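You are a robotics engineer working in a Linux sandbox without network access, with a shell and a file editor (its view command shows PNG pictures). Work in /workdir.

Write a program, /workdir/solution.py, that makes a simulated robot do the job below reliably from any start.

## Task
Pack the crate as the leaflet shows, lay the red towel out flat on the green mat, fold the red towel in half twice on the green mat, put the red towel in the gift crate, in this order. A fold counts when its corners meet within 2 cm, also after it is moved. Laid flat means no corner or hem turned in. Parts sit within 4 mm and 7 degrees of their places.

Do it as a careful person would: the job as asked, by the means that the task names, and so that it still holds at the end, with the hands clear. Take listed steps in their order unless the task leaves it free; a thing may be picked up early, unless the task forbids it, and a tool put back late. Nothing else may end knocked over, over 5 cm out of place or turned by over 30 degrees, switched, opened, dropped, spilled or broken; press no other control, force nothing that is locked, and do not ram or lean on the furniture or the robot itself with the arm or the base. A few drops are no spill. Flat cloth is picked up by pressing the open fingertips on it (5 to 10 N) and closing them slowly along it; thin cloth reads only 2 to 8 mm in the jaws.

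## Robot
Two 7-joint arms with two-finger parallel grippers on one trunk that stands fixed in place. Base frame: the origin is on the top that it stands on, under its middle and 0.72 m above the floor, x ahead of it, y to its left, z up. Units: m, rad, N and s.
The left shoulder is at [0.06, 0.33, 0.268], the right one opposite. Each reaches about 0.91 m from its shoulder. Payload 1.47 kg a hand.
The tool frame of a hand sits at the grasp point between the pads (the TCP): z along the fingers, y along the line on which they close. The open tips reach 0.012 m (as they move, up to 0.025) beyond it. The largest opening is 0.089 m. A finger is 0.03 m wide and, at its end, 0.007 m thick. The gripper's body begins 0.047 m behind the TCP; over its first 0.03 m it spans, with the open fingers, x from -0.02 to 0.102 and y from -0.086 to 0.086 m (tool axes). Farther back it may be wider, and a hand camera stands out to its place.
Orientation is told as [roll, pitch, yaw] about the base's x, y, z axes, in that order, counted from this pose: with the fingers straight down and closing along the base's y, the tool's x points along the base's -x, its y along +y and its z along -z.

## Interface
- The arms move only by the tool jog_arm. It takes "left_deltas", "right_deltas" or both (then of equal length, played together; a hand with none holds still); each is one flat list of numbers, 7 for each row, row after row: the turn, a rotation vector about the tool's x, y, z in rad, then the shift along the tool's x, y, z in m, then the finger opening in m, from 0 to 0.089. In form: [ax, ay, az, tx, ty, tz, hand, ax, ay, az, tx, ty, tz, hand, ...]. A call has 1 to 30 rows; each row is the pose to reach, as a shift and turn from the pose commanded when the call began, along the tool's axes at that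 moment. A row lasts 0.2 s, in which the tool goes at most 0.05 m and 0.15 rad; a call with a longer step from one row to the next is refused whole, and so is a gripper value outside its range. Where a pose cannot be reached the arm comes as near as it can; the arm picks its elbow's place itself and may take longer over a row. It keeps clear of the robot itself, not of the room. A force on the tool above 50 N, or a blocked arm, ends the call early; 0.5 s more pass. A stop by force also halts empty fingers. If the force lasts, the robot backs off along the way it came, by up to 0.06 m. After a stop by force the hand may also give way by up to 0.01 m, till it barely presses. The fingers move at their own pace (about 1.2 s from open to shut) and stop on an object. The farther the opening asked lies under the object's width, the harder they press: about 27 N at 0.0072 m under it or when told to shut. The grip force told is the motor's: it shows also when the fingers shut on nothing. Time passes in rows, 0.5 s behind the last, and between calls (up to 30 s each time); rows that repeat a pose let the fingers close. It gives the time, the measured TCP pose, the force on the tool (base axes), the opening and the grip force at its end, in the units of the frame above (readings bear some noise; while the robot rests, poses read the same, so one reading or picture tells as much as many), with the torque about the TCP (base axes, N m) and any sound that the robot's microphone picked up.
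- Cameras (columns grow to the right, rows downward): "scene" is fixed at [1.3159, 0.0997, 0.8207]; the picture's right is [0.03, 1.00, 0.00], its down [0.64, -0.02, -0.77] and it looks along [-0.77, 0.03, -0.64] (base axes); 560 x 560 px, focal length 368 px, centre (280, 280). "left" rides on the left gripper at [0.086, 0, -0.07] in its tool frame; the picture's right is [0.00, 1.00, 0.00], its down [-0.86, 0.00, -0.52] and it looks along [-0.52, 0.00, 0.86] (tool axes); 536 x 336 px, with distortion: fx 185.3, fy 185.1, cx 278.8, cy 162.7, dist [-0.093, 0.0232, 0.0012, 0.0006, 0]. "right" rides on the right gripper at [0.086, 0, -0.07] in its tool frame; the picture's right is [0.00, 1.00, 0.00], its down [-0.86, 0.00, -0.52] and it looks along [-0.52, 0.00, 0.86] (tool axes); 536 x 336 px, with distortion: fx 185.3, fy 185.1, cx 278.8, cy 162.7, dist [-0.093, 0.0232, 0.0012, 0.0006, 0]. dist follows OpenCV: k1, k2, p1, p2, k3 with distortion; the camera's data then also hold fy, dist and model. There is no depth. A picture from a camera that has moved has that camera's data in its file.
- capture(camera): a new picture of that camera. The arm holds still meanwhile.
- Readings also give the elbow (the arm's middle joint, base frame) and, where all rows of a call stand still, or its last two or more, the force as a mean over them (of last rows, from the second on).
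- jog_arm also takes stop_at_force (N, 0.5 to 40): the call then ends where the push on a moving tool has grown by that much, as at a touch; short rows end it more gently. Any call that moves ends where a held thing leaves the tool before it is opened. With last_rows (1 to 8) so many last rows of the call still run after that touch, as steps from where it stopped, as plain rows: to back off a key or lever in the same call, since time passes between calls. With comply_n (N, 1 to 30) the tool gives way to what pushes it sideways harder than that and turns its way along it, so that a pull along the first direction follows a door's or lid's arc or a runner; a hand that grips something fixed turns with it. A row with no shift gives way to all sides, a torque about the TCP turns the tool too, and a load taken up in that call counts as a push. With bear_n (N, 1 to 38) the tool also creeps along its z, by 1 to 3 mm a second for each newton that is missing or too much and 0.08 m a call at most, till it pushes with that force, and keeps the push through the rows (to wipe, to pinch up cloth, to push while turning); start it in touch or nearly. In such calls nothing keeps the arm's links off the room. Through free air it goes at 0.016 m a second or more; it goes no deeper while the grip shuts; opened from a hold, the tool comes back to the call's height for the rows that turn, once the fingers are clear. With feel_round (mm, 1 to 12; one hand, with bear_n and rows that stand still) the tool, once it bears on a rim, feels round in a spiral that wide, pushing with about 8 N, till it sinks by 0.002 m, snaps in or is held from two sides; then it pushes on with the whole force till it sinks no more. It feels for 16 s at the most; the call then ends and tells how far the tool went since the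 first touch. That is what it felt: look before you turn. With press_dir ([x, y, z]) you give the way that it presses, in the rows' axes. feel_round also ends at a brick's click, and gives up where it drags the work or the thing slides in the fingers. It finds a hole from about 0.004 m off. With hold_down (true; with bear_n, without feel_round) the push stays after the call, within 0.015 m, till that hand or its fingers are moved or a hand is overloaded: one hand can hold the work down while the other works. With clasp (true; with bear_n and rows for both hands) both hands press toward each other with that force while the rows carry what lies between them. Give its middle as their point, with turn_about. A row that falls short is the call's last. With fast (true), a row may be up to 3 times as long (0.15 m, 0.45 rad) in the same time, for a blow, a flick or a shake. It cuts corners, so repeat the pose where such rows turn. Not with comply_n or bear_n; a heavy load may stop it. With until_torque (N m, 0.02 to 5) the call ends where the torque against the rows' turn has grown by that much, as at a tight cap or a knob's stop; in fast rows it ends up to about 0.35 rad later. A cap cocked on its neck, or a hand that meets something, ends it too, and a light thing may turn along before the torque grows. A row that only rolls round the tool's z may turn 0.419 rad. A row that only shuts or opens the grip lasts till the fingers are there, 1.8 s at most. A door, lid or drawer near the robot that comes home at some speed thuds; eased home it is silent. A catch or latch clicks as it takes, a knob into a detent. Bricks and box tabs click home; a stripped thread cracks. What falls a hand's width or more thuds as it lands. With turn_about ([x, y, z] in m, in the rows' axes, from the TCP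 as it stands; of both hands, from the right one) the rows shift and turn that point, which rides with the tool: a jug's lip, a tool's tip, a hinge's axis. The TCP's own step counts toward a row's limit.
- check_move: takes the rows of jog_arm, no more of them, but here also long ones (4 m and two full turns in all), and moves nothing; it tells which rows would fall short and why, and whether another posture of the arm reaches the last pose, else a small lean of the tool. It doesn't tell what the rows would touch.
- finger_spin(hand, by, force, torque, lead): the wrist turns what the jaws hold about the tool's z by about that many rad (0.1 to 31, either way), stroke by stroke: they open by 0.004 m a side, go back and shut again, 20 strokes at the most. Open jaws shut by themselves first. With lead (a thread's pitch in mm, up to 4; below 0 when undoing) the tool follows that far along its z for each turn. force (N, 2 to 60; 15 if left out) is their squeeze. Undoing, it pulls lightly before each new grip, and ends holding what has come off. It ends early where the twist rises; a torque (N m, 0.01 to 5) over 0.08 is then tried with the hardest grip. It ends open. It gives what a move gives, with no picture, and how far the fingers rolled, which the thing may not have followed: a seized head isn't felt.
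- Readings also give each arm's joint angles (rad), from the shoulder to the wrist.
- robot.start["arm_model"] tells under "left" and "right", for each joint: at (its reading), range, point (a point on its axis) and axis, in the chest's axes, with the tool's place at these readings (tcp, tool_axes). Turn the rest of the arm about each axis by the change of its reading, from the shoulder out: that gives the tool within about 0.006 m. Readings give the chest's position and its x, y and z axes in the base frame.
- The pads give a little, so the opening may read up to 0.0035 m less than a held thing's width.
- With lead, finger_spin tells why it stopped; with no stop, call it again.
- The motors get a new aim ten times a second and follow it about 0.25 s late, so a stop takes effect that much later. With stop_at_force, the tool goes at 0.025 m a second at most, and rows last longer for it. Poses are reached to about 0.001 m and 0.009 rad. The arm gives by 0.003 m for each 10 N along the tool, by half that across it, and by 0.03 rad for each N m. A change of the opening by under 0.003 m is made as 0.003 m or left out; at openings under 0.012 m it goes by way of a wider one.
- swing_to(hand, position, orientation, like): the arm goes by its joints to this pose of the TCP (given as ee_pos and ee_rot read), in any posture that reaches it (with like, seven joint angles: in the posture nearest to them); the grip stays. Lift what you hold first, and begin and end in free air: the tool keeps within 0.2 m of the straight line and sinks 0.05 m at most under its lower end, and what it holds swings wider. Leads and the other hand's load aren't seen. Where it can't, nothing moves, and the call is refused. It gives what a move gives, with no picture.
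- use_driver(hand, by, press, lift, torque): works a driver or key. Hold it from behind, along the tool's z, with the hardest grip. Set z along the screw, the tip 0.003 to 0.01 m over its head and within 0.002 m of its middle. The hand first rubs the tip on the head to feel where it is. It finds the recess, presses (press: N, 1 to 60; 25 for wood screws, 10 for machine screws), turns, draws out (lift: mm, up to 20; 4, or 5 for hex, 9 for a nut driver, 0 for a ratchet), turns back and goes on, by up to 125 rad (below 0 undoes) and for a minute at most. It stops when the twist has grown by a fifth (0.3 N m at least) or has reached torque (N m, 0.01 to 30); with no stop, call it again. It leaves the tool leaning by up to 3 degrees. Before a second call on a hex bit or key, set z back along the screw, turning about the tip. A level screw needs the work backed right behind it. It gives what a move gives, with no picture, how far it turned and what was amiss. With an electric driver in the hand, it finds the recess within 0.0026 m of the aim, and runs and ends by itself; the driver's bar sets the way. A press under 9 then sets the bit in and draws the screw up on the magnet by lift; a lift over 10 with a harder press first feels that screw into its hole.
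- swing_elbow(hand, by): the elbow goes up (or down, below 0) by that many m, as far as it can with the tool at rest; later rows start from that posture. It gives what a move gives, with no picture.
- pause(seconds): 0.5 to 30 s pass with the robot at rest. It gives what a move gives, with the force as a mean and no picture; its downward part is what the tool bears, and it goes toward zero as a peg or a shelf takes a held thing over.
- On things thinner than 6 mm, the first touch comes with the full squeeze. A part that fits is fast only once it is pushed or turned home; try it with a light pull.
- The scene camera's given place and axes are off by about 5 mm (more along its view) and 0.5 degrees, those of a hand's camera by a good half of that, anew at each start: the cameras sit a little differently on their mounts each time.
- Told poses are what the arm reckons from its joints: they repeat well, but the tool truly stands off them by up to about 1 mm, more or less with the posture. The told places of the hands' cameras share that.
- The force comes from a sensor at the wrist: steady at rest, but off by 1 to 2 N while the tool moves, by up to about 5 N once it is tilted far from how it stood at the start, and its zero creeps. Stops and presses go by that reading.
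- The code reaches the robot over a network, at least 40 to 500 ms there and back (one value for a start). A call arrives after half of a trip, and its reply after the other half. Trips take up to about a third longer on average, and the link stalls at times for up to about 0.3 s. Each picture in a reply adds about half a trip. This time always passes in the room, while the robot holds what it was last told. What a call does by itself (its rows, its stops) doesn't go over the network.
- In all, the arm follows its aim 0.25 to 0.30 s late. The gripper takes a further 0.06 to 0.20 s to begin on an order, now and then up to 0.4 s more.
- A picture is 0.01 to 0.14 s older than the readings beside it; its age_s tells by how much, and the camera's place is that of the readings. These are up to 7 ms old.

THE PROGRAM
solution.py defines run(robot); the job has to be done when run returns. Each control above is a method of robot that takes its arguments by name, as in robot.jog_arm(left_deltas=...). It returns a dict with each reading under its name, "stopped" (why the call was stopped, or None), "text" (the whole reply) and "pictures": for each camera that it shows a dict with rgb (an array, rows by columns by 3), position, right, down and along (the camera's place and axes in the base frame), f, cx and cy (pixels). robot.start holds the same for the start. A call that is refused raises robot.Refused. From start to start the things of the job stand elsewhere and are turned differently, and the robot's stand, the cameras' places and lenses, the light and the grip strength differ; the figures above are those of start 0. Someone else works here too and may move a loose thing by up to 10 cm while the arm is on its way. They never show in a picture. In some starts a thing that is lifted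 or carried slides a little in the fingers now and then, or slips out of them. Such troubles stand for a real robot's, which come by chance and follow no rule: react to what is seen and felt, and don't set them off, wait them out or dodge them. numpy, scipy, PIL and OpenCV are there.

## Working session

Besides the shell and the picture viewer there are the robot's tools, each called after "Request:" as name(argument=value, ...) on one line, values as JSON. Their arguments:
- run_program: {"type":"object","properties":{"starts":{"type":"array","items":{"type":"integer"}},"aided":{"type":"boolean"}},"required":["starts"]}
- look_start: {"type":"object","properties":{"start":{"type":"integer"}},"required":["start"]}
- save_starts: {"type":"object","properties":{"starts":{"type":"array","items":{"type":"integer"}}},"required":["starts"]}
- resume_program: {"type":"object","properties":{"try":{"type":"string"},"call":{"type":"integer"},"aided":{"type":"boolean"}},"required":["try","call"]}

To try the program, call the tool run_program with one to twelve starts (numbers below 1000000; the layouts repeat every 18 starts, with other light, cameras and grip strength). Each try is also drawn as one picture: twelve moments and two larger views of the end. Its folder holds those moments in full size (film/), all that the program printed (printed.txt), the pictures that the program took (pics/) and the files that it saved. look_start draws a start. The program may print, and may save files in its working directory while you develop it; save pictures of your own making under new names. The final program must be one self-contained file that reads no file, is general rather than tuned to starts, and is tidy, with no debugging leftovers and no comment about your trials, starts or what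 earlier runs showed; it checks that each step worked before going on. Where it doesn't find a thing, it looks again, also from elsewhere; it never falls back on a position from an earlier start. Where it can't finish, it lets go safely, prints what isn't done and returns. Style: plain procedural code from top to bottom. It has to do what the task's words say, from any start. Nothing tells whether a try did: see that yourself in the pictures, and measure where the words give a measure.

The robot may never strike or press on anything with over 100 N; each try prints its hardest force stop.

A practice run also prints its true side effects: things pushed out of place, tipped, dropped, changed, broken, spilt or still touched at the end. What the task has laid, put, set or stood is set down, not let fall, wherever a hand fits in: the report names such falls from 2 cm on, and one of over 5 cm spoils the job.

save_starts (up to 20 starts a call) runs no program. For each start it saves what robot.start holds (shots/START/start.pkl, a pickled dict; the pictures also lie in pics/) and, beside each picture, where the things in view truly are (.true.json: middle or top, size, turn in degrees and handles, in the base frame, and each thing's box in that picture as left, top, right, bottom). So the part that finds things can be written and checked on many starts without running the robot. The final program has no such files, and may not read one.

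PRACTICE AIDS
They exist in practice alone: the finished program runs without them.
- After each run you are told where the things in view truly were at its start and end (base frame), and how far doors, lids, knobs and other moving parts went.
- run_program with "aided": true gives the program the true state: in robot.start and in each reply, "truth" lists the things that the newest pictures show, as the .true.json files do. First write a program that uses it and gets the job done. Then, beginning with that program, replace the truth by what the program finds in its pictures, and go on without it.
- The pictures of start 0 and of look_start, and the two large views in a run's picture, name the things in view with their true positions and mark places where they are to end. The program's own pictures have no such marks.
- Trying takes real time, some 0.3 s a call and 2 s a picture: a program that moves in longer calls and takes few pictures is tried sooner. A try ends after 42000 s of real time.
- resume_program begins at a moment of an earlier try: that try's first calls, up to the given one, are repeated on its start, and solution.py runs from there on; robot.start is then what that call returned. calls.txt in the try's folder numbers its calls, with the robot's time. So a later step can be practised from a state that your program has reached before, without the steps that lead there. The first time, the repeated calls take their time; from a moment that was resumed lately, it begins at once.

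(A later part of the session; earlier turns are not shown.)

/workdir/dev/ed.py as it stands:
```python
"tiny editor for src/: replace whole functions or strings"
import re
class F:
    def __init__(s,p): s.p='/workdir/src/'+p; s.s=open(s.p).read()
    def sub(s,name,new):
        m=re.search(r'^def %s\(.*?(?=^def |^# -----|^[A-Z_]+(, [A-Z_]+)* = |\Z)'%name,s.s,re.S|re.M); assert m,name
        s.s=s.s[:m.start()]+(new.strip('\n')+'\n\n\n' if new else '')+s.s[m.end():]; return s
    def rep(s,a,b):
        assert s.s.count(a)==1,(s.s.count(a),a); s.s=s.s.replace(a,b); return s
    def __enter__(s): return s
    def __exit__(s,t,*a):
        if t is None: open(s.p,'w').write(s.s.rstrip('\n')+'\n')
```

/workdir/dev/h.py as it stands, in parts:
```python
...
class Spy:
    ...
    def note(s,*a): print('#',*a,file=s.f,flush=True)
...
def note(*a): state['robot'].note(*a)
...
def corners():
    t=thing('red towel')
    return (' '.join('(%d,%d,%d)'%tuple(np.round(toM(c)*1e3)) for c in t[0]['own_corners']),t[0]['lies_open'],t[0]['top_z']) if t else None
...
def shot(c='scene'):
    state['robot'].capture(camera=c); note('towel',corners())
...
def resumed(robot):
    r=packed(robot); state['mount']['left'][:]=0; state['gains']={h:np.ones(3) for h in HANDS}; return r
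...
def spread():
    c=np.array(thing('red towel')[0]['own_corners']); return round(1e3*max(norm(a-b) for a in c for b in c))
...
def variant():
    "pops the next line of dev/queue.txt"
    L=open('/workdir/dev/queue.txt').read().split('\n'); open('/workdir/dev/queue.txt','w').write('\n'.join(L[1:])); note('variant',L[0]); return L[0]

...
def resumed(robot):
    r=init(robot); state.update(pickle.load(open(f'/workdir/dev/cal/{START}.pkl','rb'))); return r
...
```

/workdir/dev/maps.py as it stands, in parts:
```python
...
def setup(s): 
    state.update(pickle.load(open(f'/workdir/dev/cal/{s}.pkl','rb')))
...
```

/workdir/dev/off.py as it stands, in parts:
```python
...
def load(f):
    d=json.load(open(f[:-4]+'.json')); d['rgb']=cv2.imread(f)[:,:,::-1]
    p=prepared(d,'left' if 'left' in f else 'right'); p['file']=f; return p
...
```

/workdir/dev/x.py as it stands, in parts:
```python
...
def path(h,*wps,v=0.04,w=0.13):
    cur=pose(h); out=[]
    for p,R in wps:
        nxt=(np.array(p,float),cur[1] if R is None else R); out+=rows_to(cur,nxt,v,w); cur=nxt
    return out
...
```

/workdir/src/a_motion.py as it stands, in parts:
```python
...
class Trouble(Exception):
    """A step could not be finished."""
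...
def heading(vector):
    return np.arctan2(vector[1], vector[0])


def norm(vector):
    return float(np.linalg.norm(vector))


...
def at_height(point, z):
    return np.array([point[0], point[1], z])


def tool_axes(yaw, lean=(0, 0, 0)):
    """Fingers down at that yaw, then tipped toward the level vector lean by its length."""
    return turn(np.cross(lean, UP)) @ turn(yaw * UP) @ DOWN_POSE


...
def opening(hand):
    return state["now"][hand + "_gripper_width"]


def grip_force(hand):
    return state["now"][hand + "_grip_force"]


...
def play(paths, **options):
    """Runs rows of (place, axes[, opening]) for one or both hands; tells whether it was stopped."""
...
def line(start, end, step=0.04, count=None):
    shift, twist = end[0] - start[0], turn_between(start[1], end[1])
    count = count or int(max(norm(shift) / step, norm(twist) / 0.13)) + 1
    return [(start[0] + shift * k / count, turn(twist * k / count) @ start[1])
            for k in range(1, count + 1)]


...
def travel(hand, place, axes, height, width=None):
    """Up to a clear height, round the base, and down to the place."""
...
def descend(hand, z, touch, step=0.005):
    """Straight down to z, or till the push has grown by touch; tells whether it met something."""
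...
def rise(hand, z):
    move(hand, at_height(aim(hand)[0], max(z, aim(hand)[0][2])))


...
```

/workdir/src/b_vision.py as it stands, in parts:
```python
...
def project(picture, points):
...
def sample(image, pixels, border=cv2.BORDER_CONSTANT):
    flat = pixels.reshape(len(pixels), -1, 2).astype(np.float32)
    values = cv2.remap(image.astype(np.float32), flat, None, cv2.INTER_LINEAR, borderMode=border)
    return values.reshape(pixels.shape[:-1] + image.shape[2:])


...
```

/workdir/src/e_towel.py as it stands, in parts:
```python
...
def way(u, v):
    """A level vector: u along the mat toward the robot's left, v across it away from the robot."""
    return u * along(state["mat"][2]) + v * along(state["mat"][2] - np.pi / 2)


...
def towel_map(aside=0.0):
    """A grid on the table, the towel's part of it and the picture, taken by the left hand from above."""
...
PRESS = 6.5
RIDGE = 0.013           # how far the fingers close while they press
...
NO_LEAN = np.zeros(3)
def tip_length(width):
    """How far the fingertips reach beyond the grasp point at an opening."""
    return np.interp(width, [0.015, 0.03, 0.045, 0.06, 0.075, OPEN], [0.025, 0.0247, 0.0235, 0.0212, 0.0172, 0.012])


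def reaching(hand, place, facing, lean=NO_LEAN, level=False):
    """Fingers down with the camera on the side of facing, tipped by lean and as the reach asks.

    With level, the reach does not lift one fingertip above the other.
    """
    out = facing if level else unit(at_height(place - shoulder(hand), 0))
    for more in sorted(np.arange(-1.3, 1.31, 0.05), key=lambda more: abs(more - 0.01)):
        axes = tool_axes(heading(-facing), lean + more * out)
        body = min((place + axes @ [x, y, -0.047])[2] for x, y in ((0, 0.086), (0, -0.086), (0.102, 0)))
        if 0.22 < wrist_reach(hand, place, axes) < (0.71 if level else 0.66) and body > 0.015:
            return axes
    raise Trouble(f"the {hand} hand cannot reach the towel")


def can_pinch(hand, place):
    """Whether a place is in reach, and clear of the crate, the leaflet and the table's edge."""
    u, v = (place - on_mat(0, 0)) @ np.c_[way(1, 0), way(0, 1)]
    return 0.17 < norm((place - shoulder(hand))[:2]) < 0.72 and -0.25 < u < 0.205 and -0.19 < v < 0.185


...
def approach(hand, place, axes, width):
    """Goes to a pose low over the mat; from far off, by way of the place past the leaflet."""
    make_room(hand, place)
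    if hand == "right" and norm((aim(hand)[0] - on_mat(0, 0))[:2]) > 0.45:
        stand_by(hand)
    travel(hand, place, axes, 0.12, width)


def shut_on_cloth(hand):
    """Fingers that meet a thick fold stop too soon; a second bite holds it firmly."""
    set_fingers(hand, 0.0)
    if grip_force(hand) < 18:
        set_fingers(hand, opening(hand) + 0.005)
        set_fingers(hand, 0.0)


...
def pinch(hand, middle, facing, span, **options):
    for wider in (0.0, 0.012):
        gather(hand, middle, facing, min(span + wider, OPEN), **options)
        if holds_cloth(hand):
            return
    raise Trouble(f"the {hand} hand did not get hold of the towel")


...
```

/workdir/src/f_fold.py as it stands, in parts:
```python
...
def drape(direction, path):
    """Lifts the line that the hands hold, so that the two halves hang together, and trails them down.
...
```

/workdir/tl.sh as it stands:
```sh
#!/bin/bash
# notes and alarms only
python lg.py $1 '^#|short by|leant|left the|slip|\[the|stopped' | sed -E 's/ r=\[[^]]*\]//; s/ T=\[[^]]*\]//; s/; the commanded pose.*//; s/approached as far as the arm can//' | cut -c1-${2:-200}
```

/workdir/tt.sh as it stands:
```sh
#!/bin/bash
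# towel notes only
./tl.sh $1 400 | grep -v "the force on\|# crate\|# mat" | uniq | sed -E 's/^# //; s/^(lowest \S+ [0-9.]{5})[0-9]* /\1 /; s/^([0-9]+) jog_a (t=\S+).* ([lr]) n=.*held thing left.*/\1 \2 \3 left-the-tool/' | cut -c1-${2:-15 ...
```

```bash
cd /workdir; ls runs/080_start13/pics runs/081_start13/pics; python - <<'EOF'
import glob,cv2,numpy as np
ims=[]
for r in('080','081'):
    fs=sorted(glob.glob(f'runs/{r}_start13/pics/*_left.png'))[-2:]
    ims.append(np.hstack([cv2.resize(cv2.imread(f),None,fx=1.5,fy=1.5,interpolation=cv2.INTER_CUBIC) for f in fs]))
cv2.imwrite('viz/a.png',np.vstack(ims))
EOF
```

```text
runs/080_start13/pics:
288_left.json
288_left.png
303_left.json
303_left.png
328_left.json
328_left.png

runs/081_start13/pics:
289_left.json
289_left.png
304_left.json
304_left.png
328_left.json
328_left.png
```

View /workdir/viz/a.png

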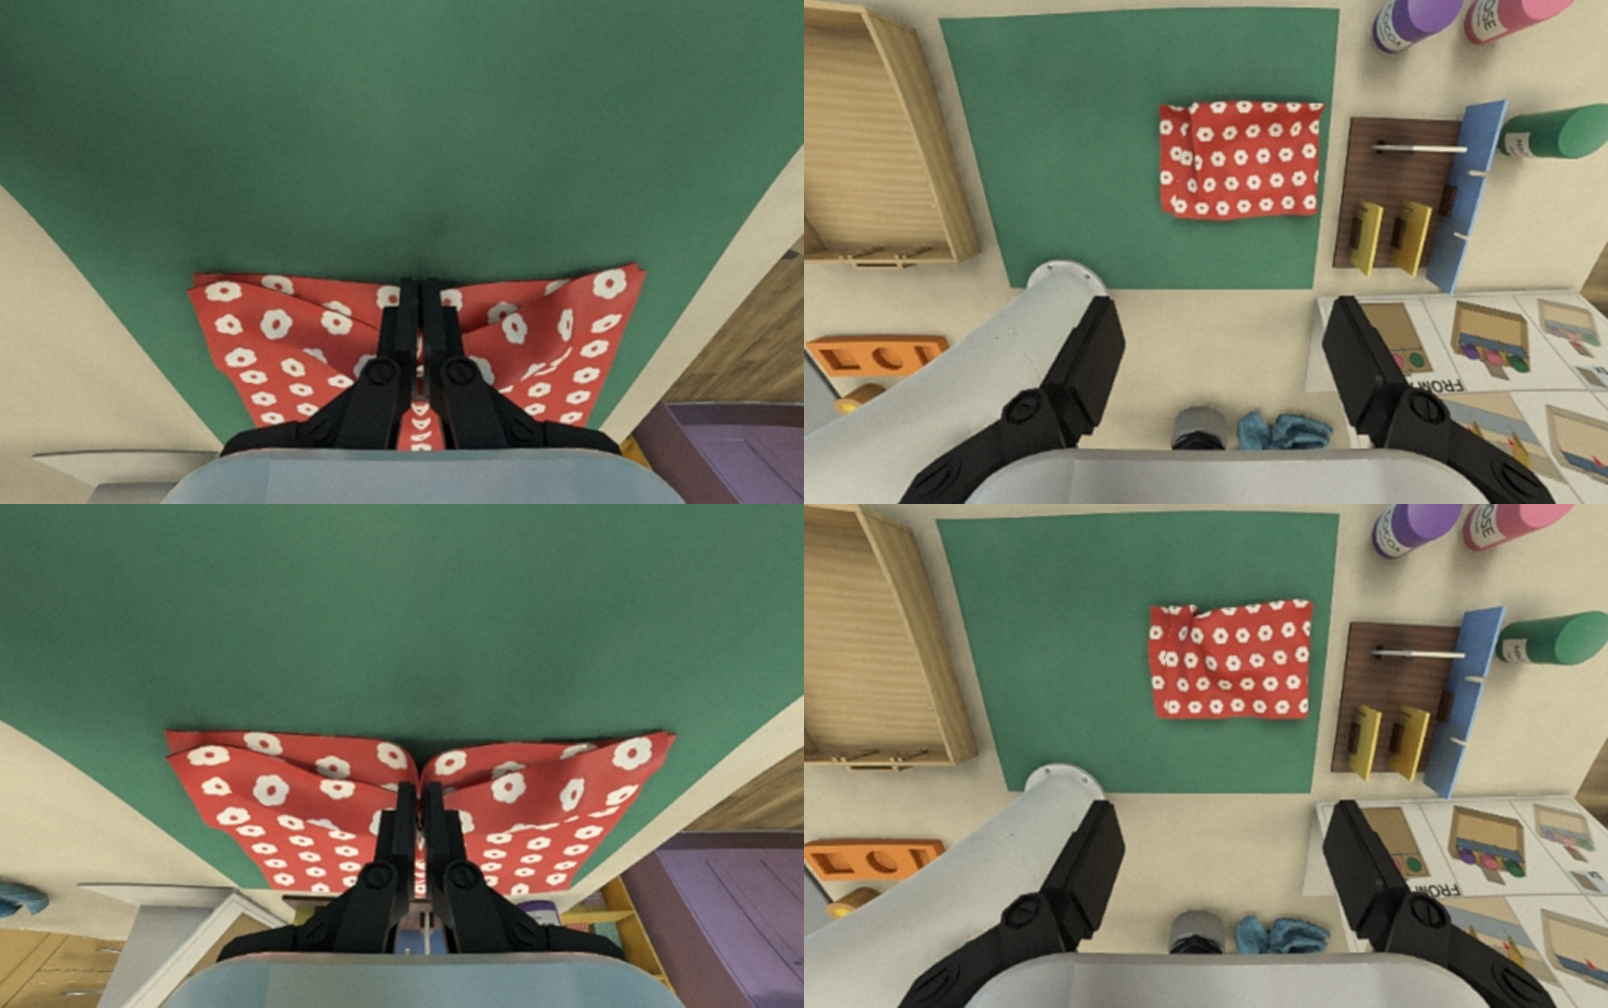

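```bash
cd /workdir; python - <<'EOF'
import sys; sys.path.insert(0,'dev')
from ed import F
with F('e_towel.py') as f:
    f.sub('gather','''
def gather(hand, middle, facing, span, lean=NO_LEAN, slide=NO_LEAN, above=0.045):
    """Presses the open fingertips on the cloth, slides them by slide to both sides of middle, and closes them."""
    if not can_pinch(hand, middle):
        raise Trouble(f"the {hand} hand cannot reach the towel")
    axes = reaching(hand, at_height(middle, 0.03), facing, lean, level=True)

    def row(width, z, to_go=0.0):
        return at_height(middle - to_go * slide, z) - tip_length(width) * axes[:, 2], axes, width

    approach(hand, *row(span, above, 1.0))
    descend(hand, tip_length(span) + 0.015, 3.0) or descend(hand, tip_length(span) - 0.008, 3.0, step=0.0015)
    steps = [(span, to_go) for to_go in (1.0, 1.0, *np.linspace(1, 0, int(norm(slide) / 0.003) + 1))]
    steps += [(width, 0.0) for width in (*np.linspace(span, RIDGE, int(span / 0.006))[1:], RIDGE)]
    for _ in range(2):
        z = (aim(hand)[0] + tip_length(opening(hand)) * axes[:, 2])[2]
        play({hand: [row(width, z, to_go) for width, to_go in steps]}, bear_n=PRESS)
        steps = [step for step in steps if step[0] < opening(hand) - 0.004]
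        if "left the tool" not in (state["now"]["stopped"] or "") or not steps:
            break
    rise(hand, aim(hand)[0][2] + 0.0065)     # the table's drag would hold the fingers back
    shut_on_cloth(hand)
    rise(hand, aim(hand)[0][2] + 0.01)
    note("gathered", hand, mm(middle), opening(hand), grip_force(hand))
''')
EOF
cat > solution.py <<'EOF'
import sys; sys.path.insert(0,'/workdir')
from dev.h import *
@guarded
def run(robot):
    r=resumed(robot); lean,o0,o1,span,shift=map(float,variant().split())
    middle,axes,sides=M(-0.105,0.016),np.array([U,V]),np.array([0.1979,0.2755])
    middle = middle - shift * axes[1]
    open_end, fold = (middle + side * sides[0] / 2 * axes[0] for side in (1, -1))
    pinch("left", open_end - (0.015*np.cos(lean)+o1) * axes[0], axes[0], span, lean=-lean * axes[0], slide=-(o1-o0)*axes[0])
    rise('left',0.07); shot('left')
    pinch("right", fold + 0.011 * axes[0], -axes[0], 0.05)
    E,b=np.array([-0.115,0.08]),np.array([-0.37,0.93])
    drape(way(0.93, 0.37), [((*(E-far*b), z), (NO_LEAN,way(*(l*b))), step) for far, z, l, step in (
        (0.07, 0.12, 0.0, 0.03), (0.17, 0.19, 0.0, 0.03), (0.175, 0.16, 0.0, 0.03), (0.1, 0.115, 0.0, 0.015),
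        (0.02, 0.04, 0.15, 0.02),(0.0,0.036,0.25,0.01))])
    cells, cloth, _ = towel_map(-0.1); note(spread())
EOF
printf '0.35 -0.008 0.009 0.045 0\n' > dev/queue.txt
```

```text
(no output)
```

Request:
resume_program(try="079_start13", call=245, aided=true)

```text
start 13: the program ran to its end; ended at 532 s after 35 calls; force stops 0; side effects: none; picture: runs/082_start13/film.png
truly, at the start (base frame, m): long divider middle [0.544, 0.056, 0.031], turned -135.0 degrees; short divider middle [0.47, 0.067, 0.031], turned -135.0 degrees; short divider middle [0.428, 0.11, 0.031], turned -135.0 degrees; greeting board middle [0.527, 0.166, 0.049], turned 135.0 degrees; tea tin middle [0.661, 0.059, 0.035], turned -73.0 degrees; candle tin middle [0.694, 0.203, 0.031], turned -126.0 degrees; cocoa tin middle [0.61, 0.27, 0.033], turned -108.0 degrees; red towel middle [0.269, 0.386, 0.025], its own corners [[0.279, 0.375, 0.004], [0.181, 0.463, 0.009], [0.311, 0.311, 0.047], [0.346, 0.314, 0.004]], 20% lying open; green mat top [0.29, 0.368, 0.003], turned 135.0 degrees; gift crate leaflet middle [0.409, -0.148, 0.133], turned 136.0 degrees
truly, at the end (base frame, m): long divider middle [0.544, 0.056, 0.031], turned -135.0 degrees; short divider middle [0.47, 0.067, 0.031], turned -135.0 degrees; short divider middle [0.428, 0.11, 0.031], turned -135.0 degrees; greeting board middle [0.527, 0.166, 0.049], turned 135.0 degrees; tea tin middle [0.661, 0.059, 0.035], turned -73.0 degrees; candle tin middle [0.694, 0.203, 0.031], turned -126.0 degrees; cocoa tin middle [0.61, 0.27, 0.033], turned -108.0 degrees; red towel middle [0.377, 0.291, 0.011], its own corners [[0.288, 0.378, 0.007], [0.366, 0.282, 0.004], [0.252, 0.257, 0.004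], [0.289, 0.372, 0.012]], 34% lying open; green mat top [0.29, 0.368, 0.003], turned 135.0 degrees; gift crate top [0.064, 0.686, 0.005], turned 135.0 degrees; gift crate leaflet middle [0.409, -0.148, 0.133], turned 136.0 degrees
```

```bash
cd /workdir; cat > two.py <<'EOF'
import glob,cv2,sys,numpy as np
ims=[]
for r in sys.argv[1:]:
    fs=sorted(glob.glob(f'runs/{r}_start*/pics/*_left.png'))[-2:]
    ims.append(np.hstack([cv2.resize(cv2.imread(f)[:300,60:480],None,fx=1.5,fy=1.5,interpolation=cv2.INTER_CUBIC) for f in (fs*2)[:2]]))
cv2.imwrite('viz/a.png',np.vstack(ims))
EOF
./tt.sh 082_start13 170; python two.py 082
```

```text
variant 0.35 -0.008 0.009 0.045 0
gathered left (-29,16,0) 0.002 27.7
towel ((-1,127,1) (-10,151,1) (-10,-117,1) (-4,-91,12),0.5,0.057)
gathered right (-193,16,0) 0.0024 9.2
hangs ((25,-42,41) (-115,-7,1) (-19,-114,1) (35,-59,44),0.16,0.182)
map ((8,6,4) (-115,-7,1) (-52,-105,1) (4,2,9),0.34,0.042)
126
```

View /workdir/viz/a.png

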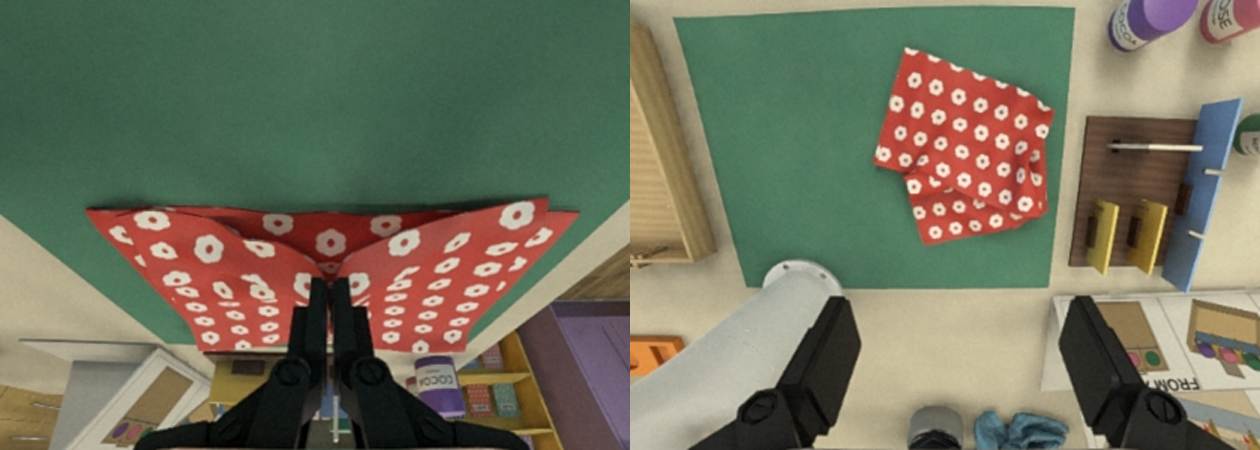

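```bash
cd /workdir; cat > solution.py <<'EOF'
import sys; sys.path.insert(0,'/workdir')
from dev.h import *
@guarded
def run(robot):
    r=resumed(robot); by,lean,o1,span,shift=map(float,variant().split())
    middle,axes,sides=M(-0.105,0.016),np.array([U,V]),np.array([0.1979,0.2755])
    middle = middle - shift * axes[1]
    open_end, fold = (middle + side * sides[0] / 2 * axes[0] for side in (1, -1))
    open_end=open_end-0.003*axes[0]
    ax=reaching('left',M(-0.13,0.016,0.03),U); p=M(-0.13,0.016)
    approach('left',at_height(p,0.06),ax,0.08); descend('left',0.03,3.0) or descend('left',0.005,3.0,step=0.0015)
    a=aim('left'); play({'left':[a]*2+line(a,(a[0]-by*U,a[1]),0.003)+[(a[0]-by*U,a[1])]*2},bear_n=4.0); rise('left',0.07); note('dragged',corners())
    travel('left',M(-0.025,0.016,0.07),tool_axes(heading(-U),-lean*U),0.07,span); shot('left')
    pinch("left", open_end - (0.015*np.cos(lean)+o1) * axes[0], axes[0], span, lean=-lean * axes[0])
    rise('left',0.07); shot('left')
    pinch("right", fold + (0.011-by/2) * axes[0], -axes[0], 0.05)
    E,b=np.array([-0.115,0.08]),np.array([-0.37,0.93])
    drape(way(0.93, 0.37), [((*(E-far*b), z), (NO_LEAN,way(*(l*b))), step) for far, z, l, step in (
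        (0.07, 0.12, 0.0, 0.03), (0.17, 0.19, 0.0, 0.03), (0.175, 0.16, 0.0, 0.03), (0.1, 0.115, 0.0, 0.015),
        (0.02, 0.04, 0.15, 0.02),(0.0,0.036,0.25,0.01))])
    cells, cloth, _ = towel_map(-0.1); note(spread())
EOF
printf '0.014 0.3 0.003 0.045 0\n' > dev/queue.txt; sed -i 's/\[-2:\]/[-3:]/; s/(fs\*2)\[:2\]/(fs*3)[:3]/' two.py
```

```text
(no output)
```

Request:
resume_program(try="079_start13", call=245, aided=true)

```text
start 13: the program ran to its end; ended at 534 s after 38 calls; force stops 0; side effects: none; picture: runs/083_start13/film.png
truly, at the start (base frame, m): long divider middle [0.544, 0.056, 0.031], turned -135.0 degrees; short divider middle [0.47, 0.067, 0.031], turned -135.0 degrees; short divider middle [0.428, 0.11, 0.031], turned -135.0 degrees; greeting board middle [0.527, 0.166, 0.049], turned 135.0 degrees; tea tin middle [0.661, 0.059, 0.035], turned -73.0 degrees; candle tin middle [0.694, 0.203, 0.031], turned -126.0 degrees; cocoa tin middle [0.61, 0.27, 0.033], turned -108.0 degrees; red towel middle [0.269, 0.386, 0.025], its own corners [[0.279, 0.375, 0.004], [0.181, 0.463, 0.009], [0.311, 0.311, 0.047], [0.346, 0.314, 0.004]], 20% lying open; green mat top [0.29, 0.368, 0.003], turned 135.0 degrees; gift crate leaflet middle [0.409, -0.148, 0.133], turned 136.0 degrees
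truly, at the end (base frame, m): long divider middle [0.544, 0.056, 0.031], turned -135.0 degrees; short divider middle [0.47, 0.067, 0.031], turned -135.0 degrees; short divider middle [0.428, 0.11, 0.031], turned -135.0 degrees; greeting board middle [0.527, 0.166, 0.049], turned 135.0 degrees; tea tin middle [0.661, 0.059, 0.035], turned -73.0 degrees; candle tin middle [0.694, 0.203, 0.031], turned -126.0 degrees; cocoa tin middle [0.61, 0.27, 0.033], turned -108.0 degrees; red towel middle [0.376, 0.297, 0.013], its own corners [[0.286, 0.379, 0.007], [0.365, 0.289, 0.004], [0.251, 0.271, 0.004], [0.286, 0.377, 0.017]], 32% lying open; green mat top [0.29, 0.368, 0.003], turned 135.0 degrees; gift crate top [0.064, 0.686, 0.005], turned 135.0 degrees; gift crate leaflet middle [0.409, -0.148, 0.133], turned 136.0 degrees
```

```bash
cd /workdir; ./tt.sh 083_start13 170; python two.py 083
```

```text
variant 0.014 0.3 0.003 0.045 0
dragged ((-14,148,3) (-11,153,1) (-12,-121,1) (-18,-117,14),0.52,0.017)
towel ((-14,148,3) (-11,153,1) (-12,-121,1) (-18,-117,14),0.52,0.017)
12 t=481.2 l left-the-tool
gathered left (-26,16,0) 0.0024 28.3
towel ((0,126,1) (-9,151,1) (-8,-116,1) (-6,-93,12),0.5,0.056)
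gathered right (-200,16,0) 0.0024 10.3
hangs ((29,-45,40) (-109,-3,1) (-13,-114,1) (42,-68,44),0.17,0.183)
map ((11,5,4) (-109,-3,1) (-41,-96,1) (9,4,14),0.32,0.038)
120
```

View /workdir/viz/a.png

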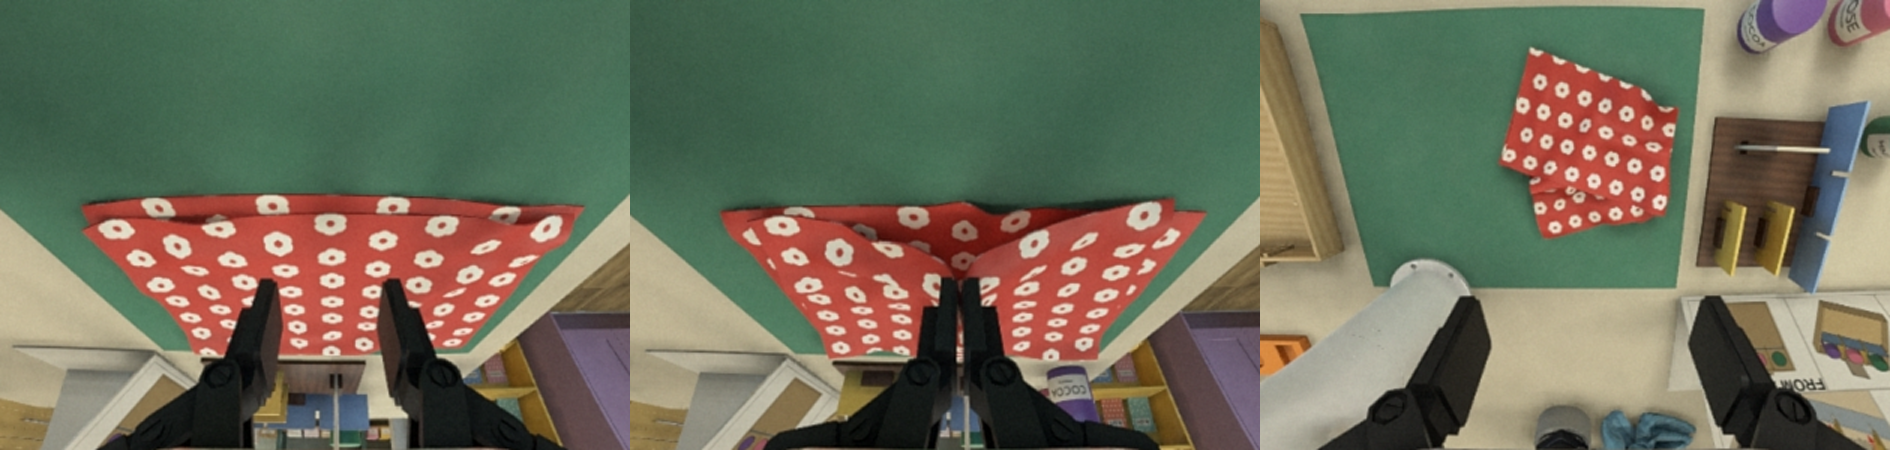

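```bash
cd /workdir/dev; cat > strip.py <<'EOF'
from maps import *
setup(13); fs=sorted(glob.glob(f'/workdir/runs/{sys.argv[1]}_start13/pics/*_left.png')); ims=[]
for f in fs[int(sys.argv[2]):int(sys.argv[3])]:
    pic=load(f); C=0.0004
    u=np.arange(0.02,-0.07,-C); v=np.arange(-0.14,0.17,C)
    P=M(0,0,0.001)+u[:,None,None]*U+v[None,:,None]*V
    im=sample(pic['rgb'],project(pic,P)).clip(0,255).astype(np.uint8)[:,:,::-1].copy()
    for k in range(-6,2):
        y=int((0.02-k*0.01)/C); cv2.line(im,(0,y),(12,y),(255,255,255),1); cv2.line(im,(380,y),(392,y),(255,255,0),1); cv2.putText(im,str(k*10),(14,y+4),0,0.35,(255,255,255),1)
    ims.append(im)
cv2.imwrite('/workdir/viz/a.png',cv2.resize(np.vstack(ims),None,fx=1.5,fy=1.5,interpolation=cv2.INTER_CUBIC))
EOF
python strip.py 083 0 2; grep -v "^#" ../runs/083_start13/log.txt | sed -n 8,17p | sed -E 's/ q=\[[^]]*\]//' | cut -c1-220
```

```text
8 jog_a t=471.9 (2) l n=5 p=[0.3152, 0.3651, 0.0665] r=[-0.005, -0.298, -0.787] F=[0.0, -0.8, -1.0] T=[0.08, -0.02, 0.03] w=0.0448 g=0.0  
9 jog_a t=473.7 (2) l n=6 p=[0.3154, 0.3652, 0.0381] r=[-0.002, -0.298, -0.789] F=[0.3, 0.0, -1.4] T=[-0.05, -0.01, -0.01] w=0.0448 g=0.1 {'stop_at_force': 3.0} 
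10 jog_a t=475.7 (7) l n=16 p=[0.3157, 0.3652, 0.0318] r=[-0.002, -0.298, -0.789] F=[0.1, -0.6, 1.3] T=[0.02, 0.06, 0.0] w=0.0448 g=0.5 {'stop_at_force': 3.0} ["stopped in row 7 (left hand): the force on the tool changed
11 jog_a t=480.2 (23) l n=10 p=[0.3169, 0.3661, 0.0331] r=[0.002, -0.304, -0.783] F=[-0.9, 0.0, 6.8] T=[0.08, 0.05, 0.02] w=0.0128 g=0.7 {'bear_n': 6.5} 
12 jog_a t=481.2 (4) l n=1 p=[0.3152, 0.3648, 0.0372] r=[-0.002, -0.304, -0.785] F=[0.2, -0.7, -0.8] T=[0.07, 0.0, 0.02] w=0.0124 g=0.1  ['stopped in row 1 (left hand): the held thing left the tool; the commanded pose is
13 jog_a t=482.7 (6) l n=1 p=[0.3153, 0.3648, 0.0373] r=[-0.002, -0.304, -0.785] F=[0.0, -0.7, -0.8] T=[0.07, -0.01, 0.01] w=0.0024 g=27.4  
14 jog_a t=483.6 (5) l n=1 p=[0.3151, 0.3649, 0.0469] r=[-0.002, -0.304, -0.785] F=[0.4, -0.4, -0.9] T=[0.02, 0.03, 0.0] w=0.0024 g=28.3  
15 jog_a t=484.4 (4) l n=1 p=[0.3148, 0.3647, 0.07] r=[-0.002, -0.304, -0.785] F=[0.3, -0.3, -0.7] T=[0.01, 0.03, -0.03] w=0.0024 g=28.0  
16 capture {'camera': 'left'}
17 jog_a t=488.3 (19) r n=15 p=[0.3886, 0.0464, 0.3405] r=[0.002, -0.003, -2.291] F=[0.0, -0.3, 0.2] T=[0.08, -0.02, 0.01] w=0.0284 g=0.1  
```

View /workdir/viz/a.png

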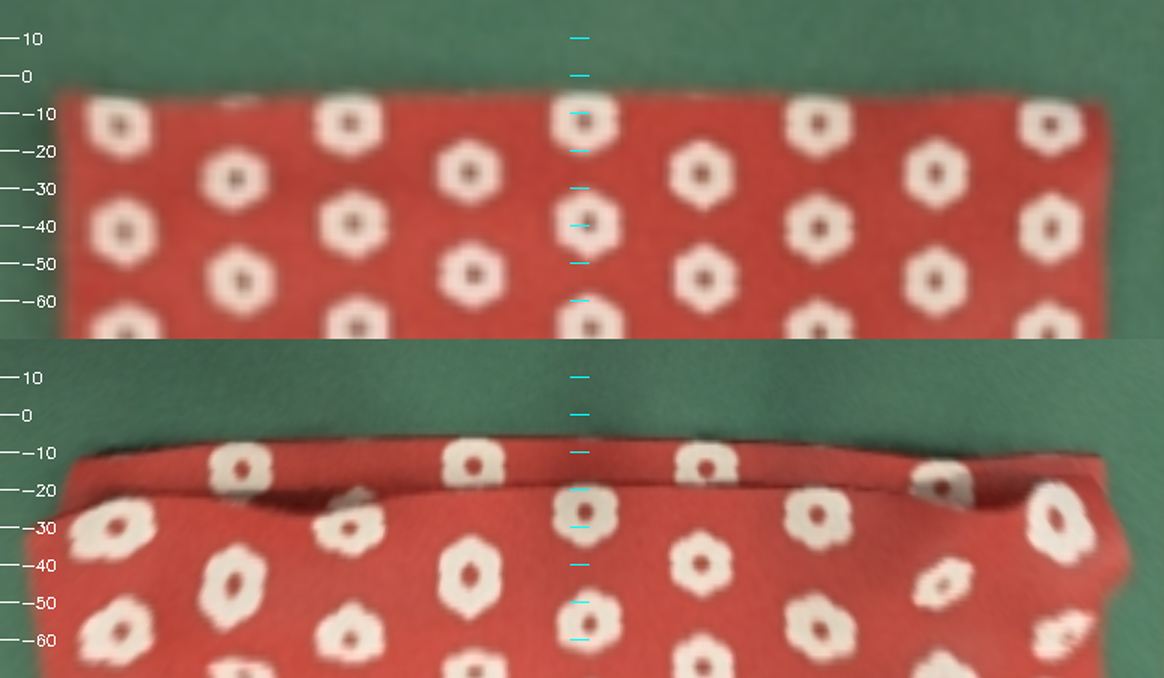

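```bash
cd /workdir; printf '0.014 0.0 -0.0225 0.045 0\n' > dev/queue.txt
```

```text
(no output)
```

Request:
resume_program(try="079_start13", call=245, aided=true)

```text
start 13: the program ran to its end; ended at 506 s after 25 calls; force stops 0; side effects: gc towel is still touched; picture: runs/084_start13/film.png
truly, at the start (base frame, m): long divider middle [0.544, 0.056, 0.031], turned -135.0 degrees; short divider middle [0.47, 0.067, 0.031], turned -135.0 degrees; short divider middle [0.428, 0.11, 0.031], turned -135.0 degrees; greeting board middle [0.527, 0.166, 0.049], turned 135.0 degrees; tea tin middle [0.661, 0.059, 0.035], turned -73.0 degrees; candle tin middle [0.694, 0.203, 0.031], turned -126.0 degrees; cocoa tin middle [0.61, 0.27, 0.033], turned -108.0 degrees; red towel middle [0.269, 0.386, 0.025], its own corners [[0.279, 0.375, 0.004], [0.181, 0.463, 0.009], [0.311, 0.311, 0.047], [0.346, 0.314, 0.004]], 20% lying open; green mat top [0.29, 0.368, 0.003], turned 135.0 degrees; gift crate leaflet middle [0.409, -0.148, 0.133], turned 136.0 degrees
truly, at the end (base frame, m): long divider middle [0.544, 0.056, 0.031], turned -135.0 degrees; short divider middle [0.47, 0.067, 0.031], turned -135.0 degrees; short divider middle [0.428, 0.11, 0.031], turned -135.0 degrees; greeting board middle [0.527, 0.166, 0.049], turned 135.0 degrees; tea tin middle [0.661, 0.059, 0.035], turned -73.0 degrees; candle tin middle [0.694, 0.203, 0.031], turned -126.0 degrees; cocoa tin middle [0.61, 0.27, 0.033], turned -108.0 degrees; red towel middle [0.368, 0.291, 0.031], its own corners [[0.396, 0.414, 0.004], [0.433, 0.424, 0.004], [0.217, 0.273, 0.004], [0.248, 0.322, 0.014]], 38% lying open; green mat top [0.29, 0.368, 0.003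], turned 135.0 degrees; gift crate top [0.064, 0.686, 0.005], turned 135.0 degrees; gift crate leaflet middle [0.409, -0.148, 0.133], turned 136.0 degrees; gift crate middle [0.032, 0.654, 0.021], turned 135.0 degrees
```

```bash
cd /workdir; ./tt.sh 084_start13 170; python two.py 084
```

```text
variant 0.014 0.0 -0.0225 0.045 0
dragged ((-13,149,3) (-11,153,1) (-11,-120,1) (-18,-117,14),0.52,0.017)
towel ((-13,149,3) (-11,153,1) (-11,-120,1) (-18,-117,14),0.52,0.017)
gathered left (-2,16,0) 0.002 28.3
towel ((0,129,1) (-11,153,1) (-11,-120,1) (-5,-95,11),0.51,0.058)
gathered right (-200,16,0) 0.0024 9.5
25 t=505.6 l left-the-tool
25 t=505.6 r left-the-tool
FAILED Trouble(the towel could not be carried on) [(run,18),(drape,1486),(carry,1108)]
```

View /workdir/viz/a.png

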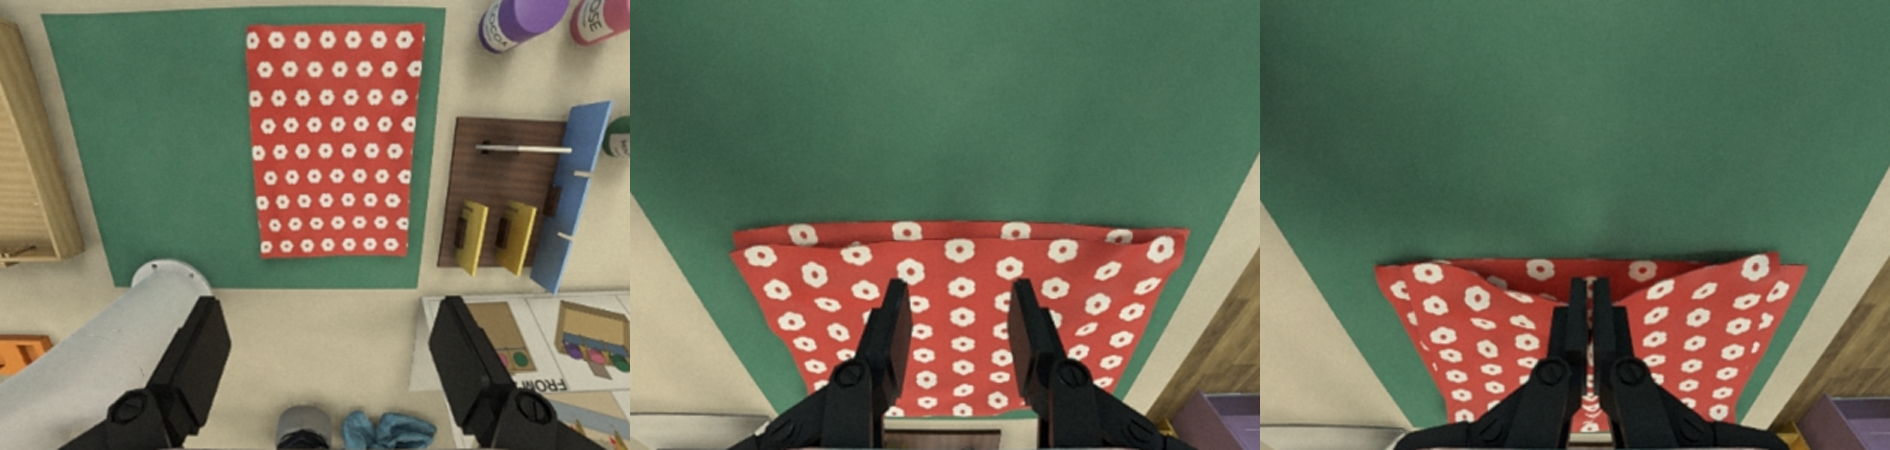

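```bash
cd /workdir; sed -i 's/if 0.22 < wrist_reach(hand, place, axes)/if 0.205 < wrist_reach(hand, place, axes)/' src/e_towel.py; printf '0.014 0.5 0.0 0.045 0\n' > dev/queue.txt
```

```text
(no output)
```

Request:
resume_program(try="079_start13", call=245, aided=true)

```text
start 13: the program ran to its end; ended at 533 s after 38 calls; force stops 0; side effects: none; picture: runs/085_start13/film.png
truly, at the start (base frame, m): long divider middle [0.544, 0.056, 0.031], turned -135.0 degrees; short divider middle [0.47, 0.067, 0.031], turned -135.0 degrees; short divider middle [0.428, 0.11, 0.031], turned -135.0 degrees; greeting board middle [0.527, 0.166, 0.049], turned 135.0 degrees; tea tin middle [0.661, 0.059, 0.035], turned -73.0 degrees; candle tin middle [0.694, 0.203, 0.031], turned -126.0 degrees; cocoa tin middle [0.61, 0.27, 0.033], turned -108.0 degrees; red towel middle [0.269, 0.386, 0.025], its own corners [[0.279, 0.375, 0.004], [0.181, 0.463, 0.009], [0.311, 0.311, 0.047], [0.346, 0.314, 0.004]], 20% lying open; green mat top [0.29, 0.368, 0.003], turned 135.0 degrees; gift crate leaflet middle [0.409, -0.148, 0.133], turned 136.0 degrees
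truly, at the end (base frame, m): long divider middle [0.544, 0.056, 0.031], turned -135.0 degrees; short divider middle [0.47, 0.067, 0.031], turned -135.0 degrees; short divider middle [0.428, 0.11, 0.031], turned -135.0 degrees; greeting board middle [0.527, 0.166, 0.049], turned 135.0 degrees; tea tin middle [0.661, 0.059, 0.035], turned -73.0 degrees; candle tin middle [0.694, 0.203, 0.031], turned -126.0 degrees; cocoa tin middle [0.61, 0.27, 0.033], turned -108.0 degrees; red towel middle [0.38, 0.325, 0.01], its own corners [[0.289, 0.382, 0.004], [0.281, 0.386, 0.004], [0.278, 0.386, 0.005], [0.286, 0.373, 0.018]], 26% lying open; green mat top [0.29, 0.368, 0.003], turned 135.0 degrees; gift crate top [0.064, 0.686, 0.005], turned 135.0 degrees; gift crate leaflet middle [0.409, -0.148, 0.133], turned 136.0 degrees
```

```bash
cd /workdir; ./tt.sh 085_start13 170; python two.py 085;  grep -v "^#" runs/085_start13/log.txt | sed -n 10,13p | sed -E 's/ q=\[[^]]*\]//' | cut -c1-160
```

```text
variant 0.014 0.5 0.0 0.045 0
dragged ((-14,148,3) (-11,153,1) (-11,-120,1) (-19,-118,14),0.52,0.017)
towel ((-14,148,3) (-11,153,1) (-11,-120,1) (-19,-118,14),0.52,0.017)
gathered left (-22,16,0) 0.004 27.7
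towel ((0,126,3) (4,128,1) (3,-96,1) (-4,-93,13),0.46,0.058)
gathered right (-200,16,0) 0.0024 7.9
hangs ((26,-39,40) (39,-35,39) (42,-42,39) (38,-68,46),0.11,0.184)
map ((11,9,1) (19,6,1) (21,4,2) (6,1,15),0.26,0.026)
20
10 jog_a t=476.4 (7) l n=16 p=[0.3095, 0.3718, 0.0312] r=[-0.002, -0.501, -0.787] F=[-0.1, -0.1, -0.1] T=[0.01, -0.04, 0.04] w=0.0448 g=0.4 {'stop_at_force': 3.
11 jog_a t=480.6 (28) l n=10 p=[0.3094, 0.3716, 0.0325] r=[0.002, -0.497, -0.786] F=[-1.7, -0.1, 7.4] T=[0.01, 0.05, 0.01] w=0.0128 g=2.2 {'bear_n': 6.5} 
12 jog_a t=481.5 (5) l n=1 p=[0.3087, 0.3711, 0.0368] r=[0.002, -0.497, -0.786] F=[0.1, -0.2, -1.1] T=[-0.03, -0.05, 0.01] w=0.012 g=0.0  
13 jog_a t=483.0 (8) l n=1 p=[0.3089, 0.3712, 0.0369] r=[0.002, -0.499, -0.786] F=[0.4, -0.2, -1.0] T=[-0.03, -0.03, -0.01] w=0.004 g=27.8  
```

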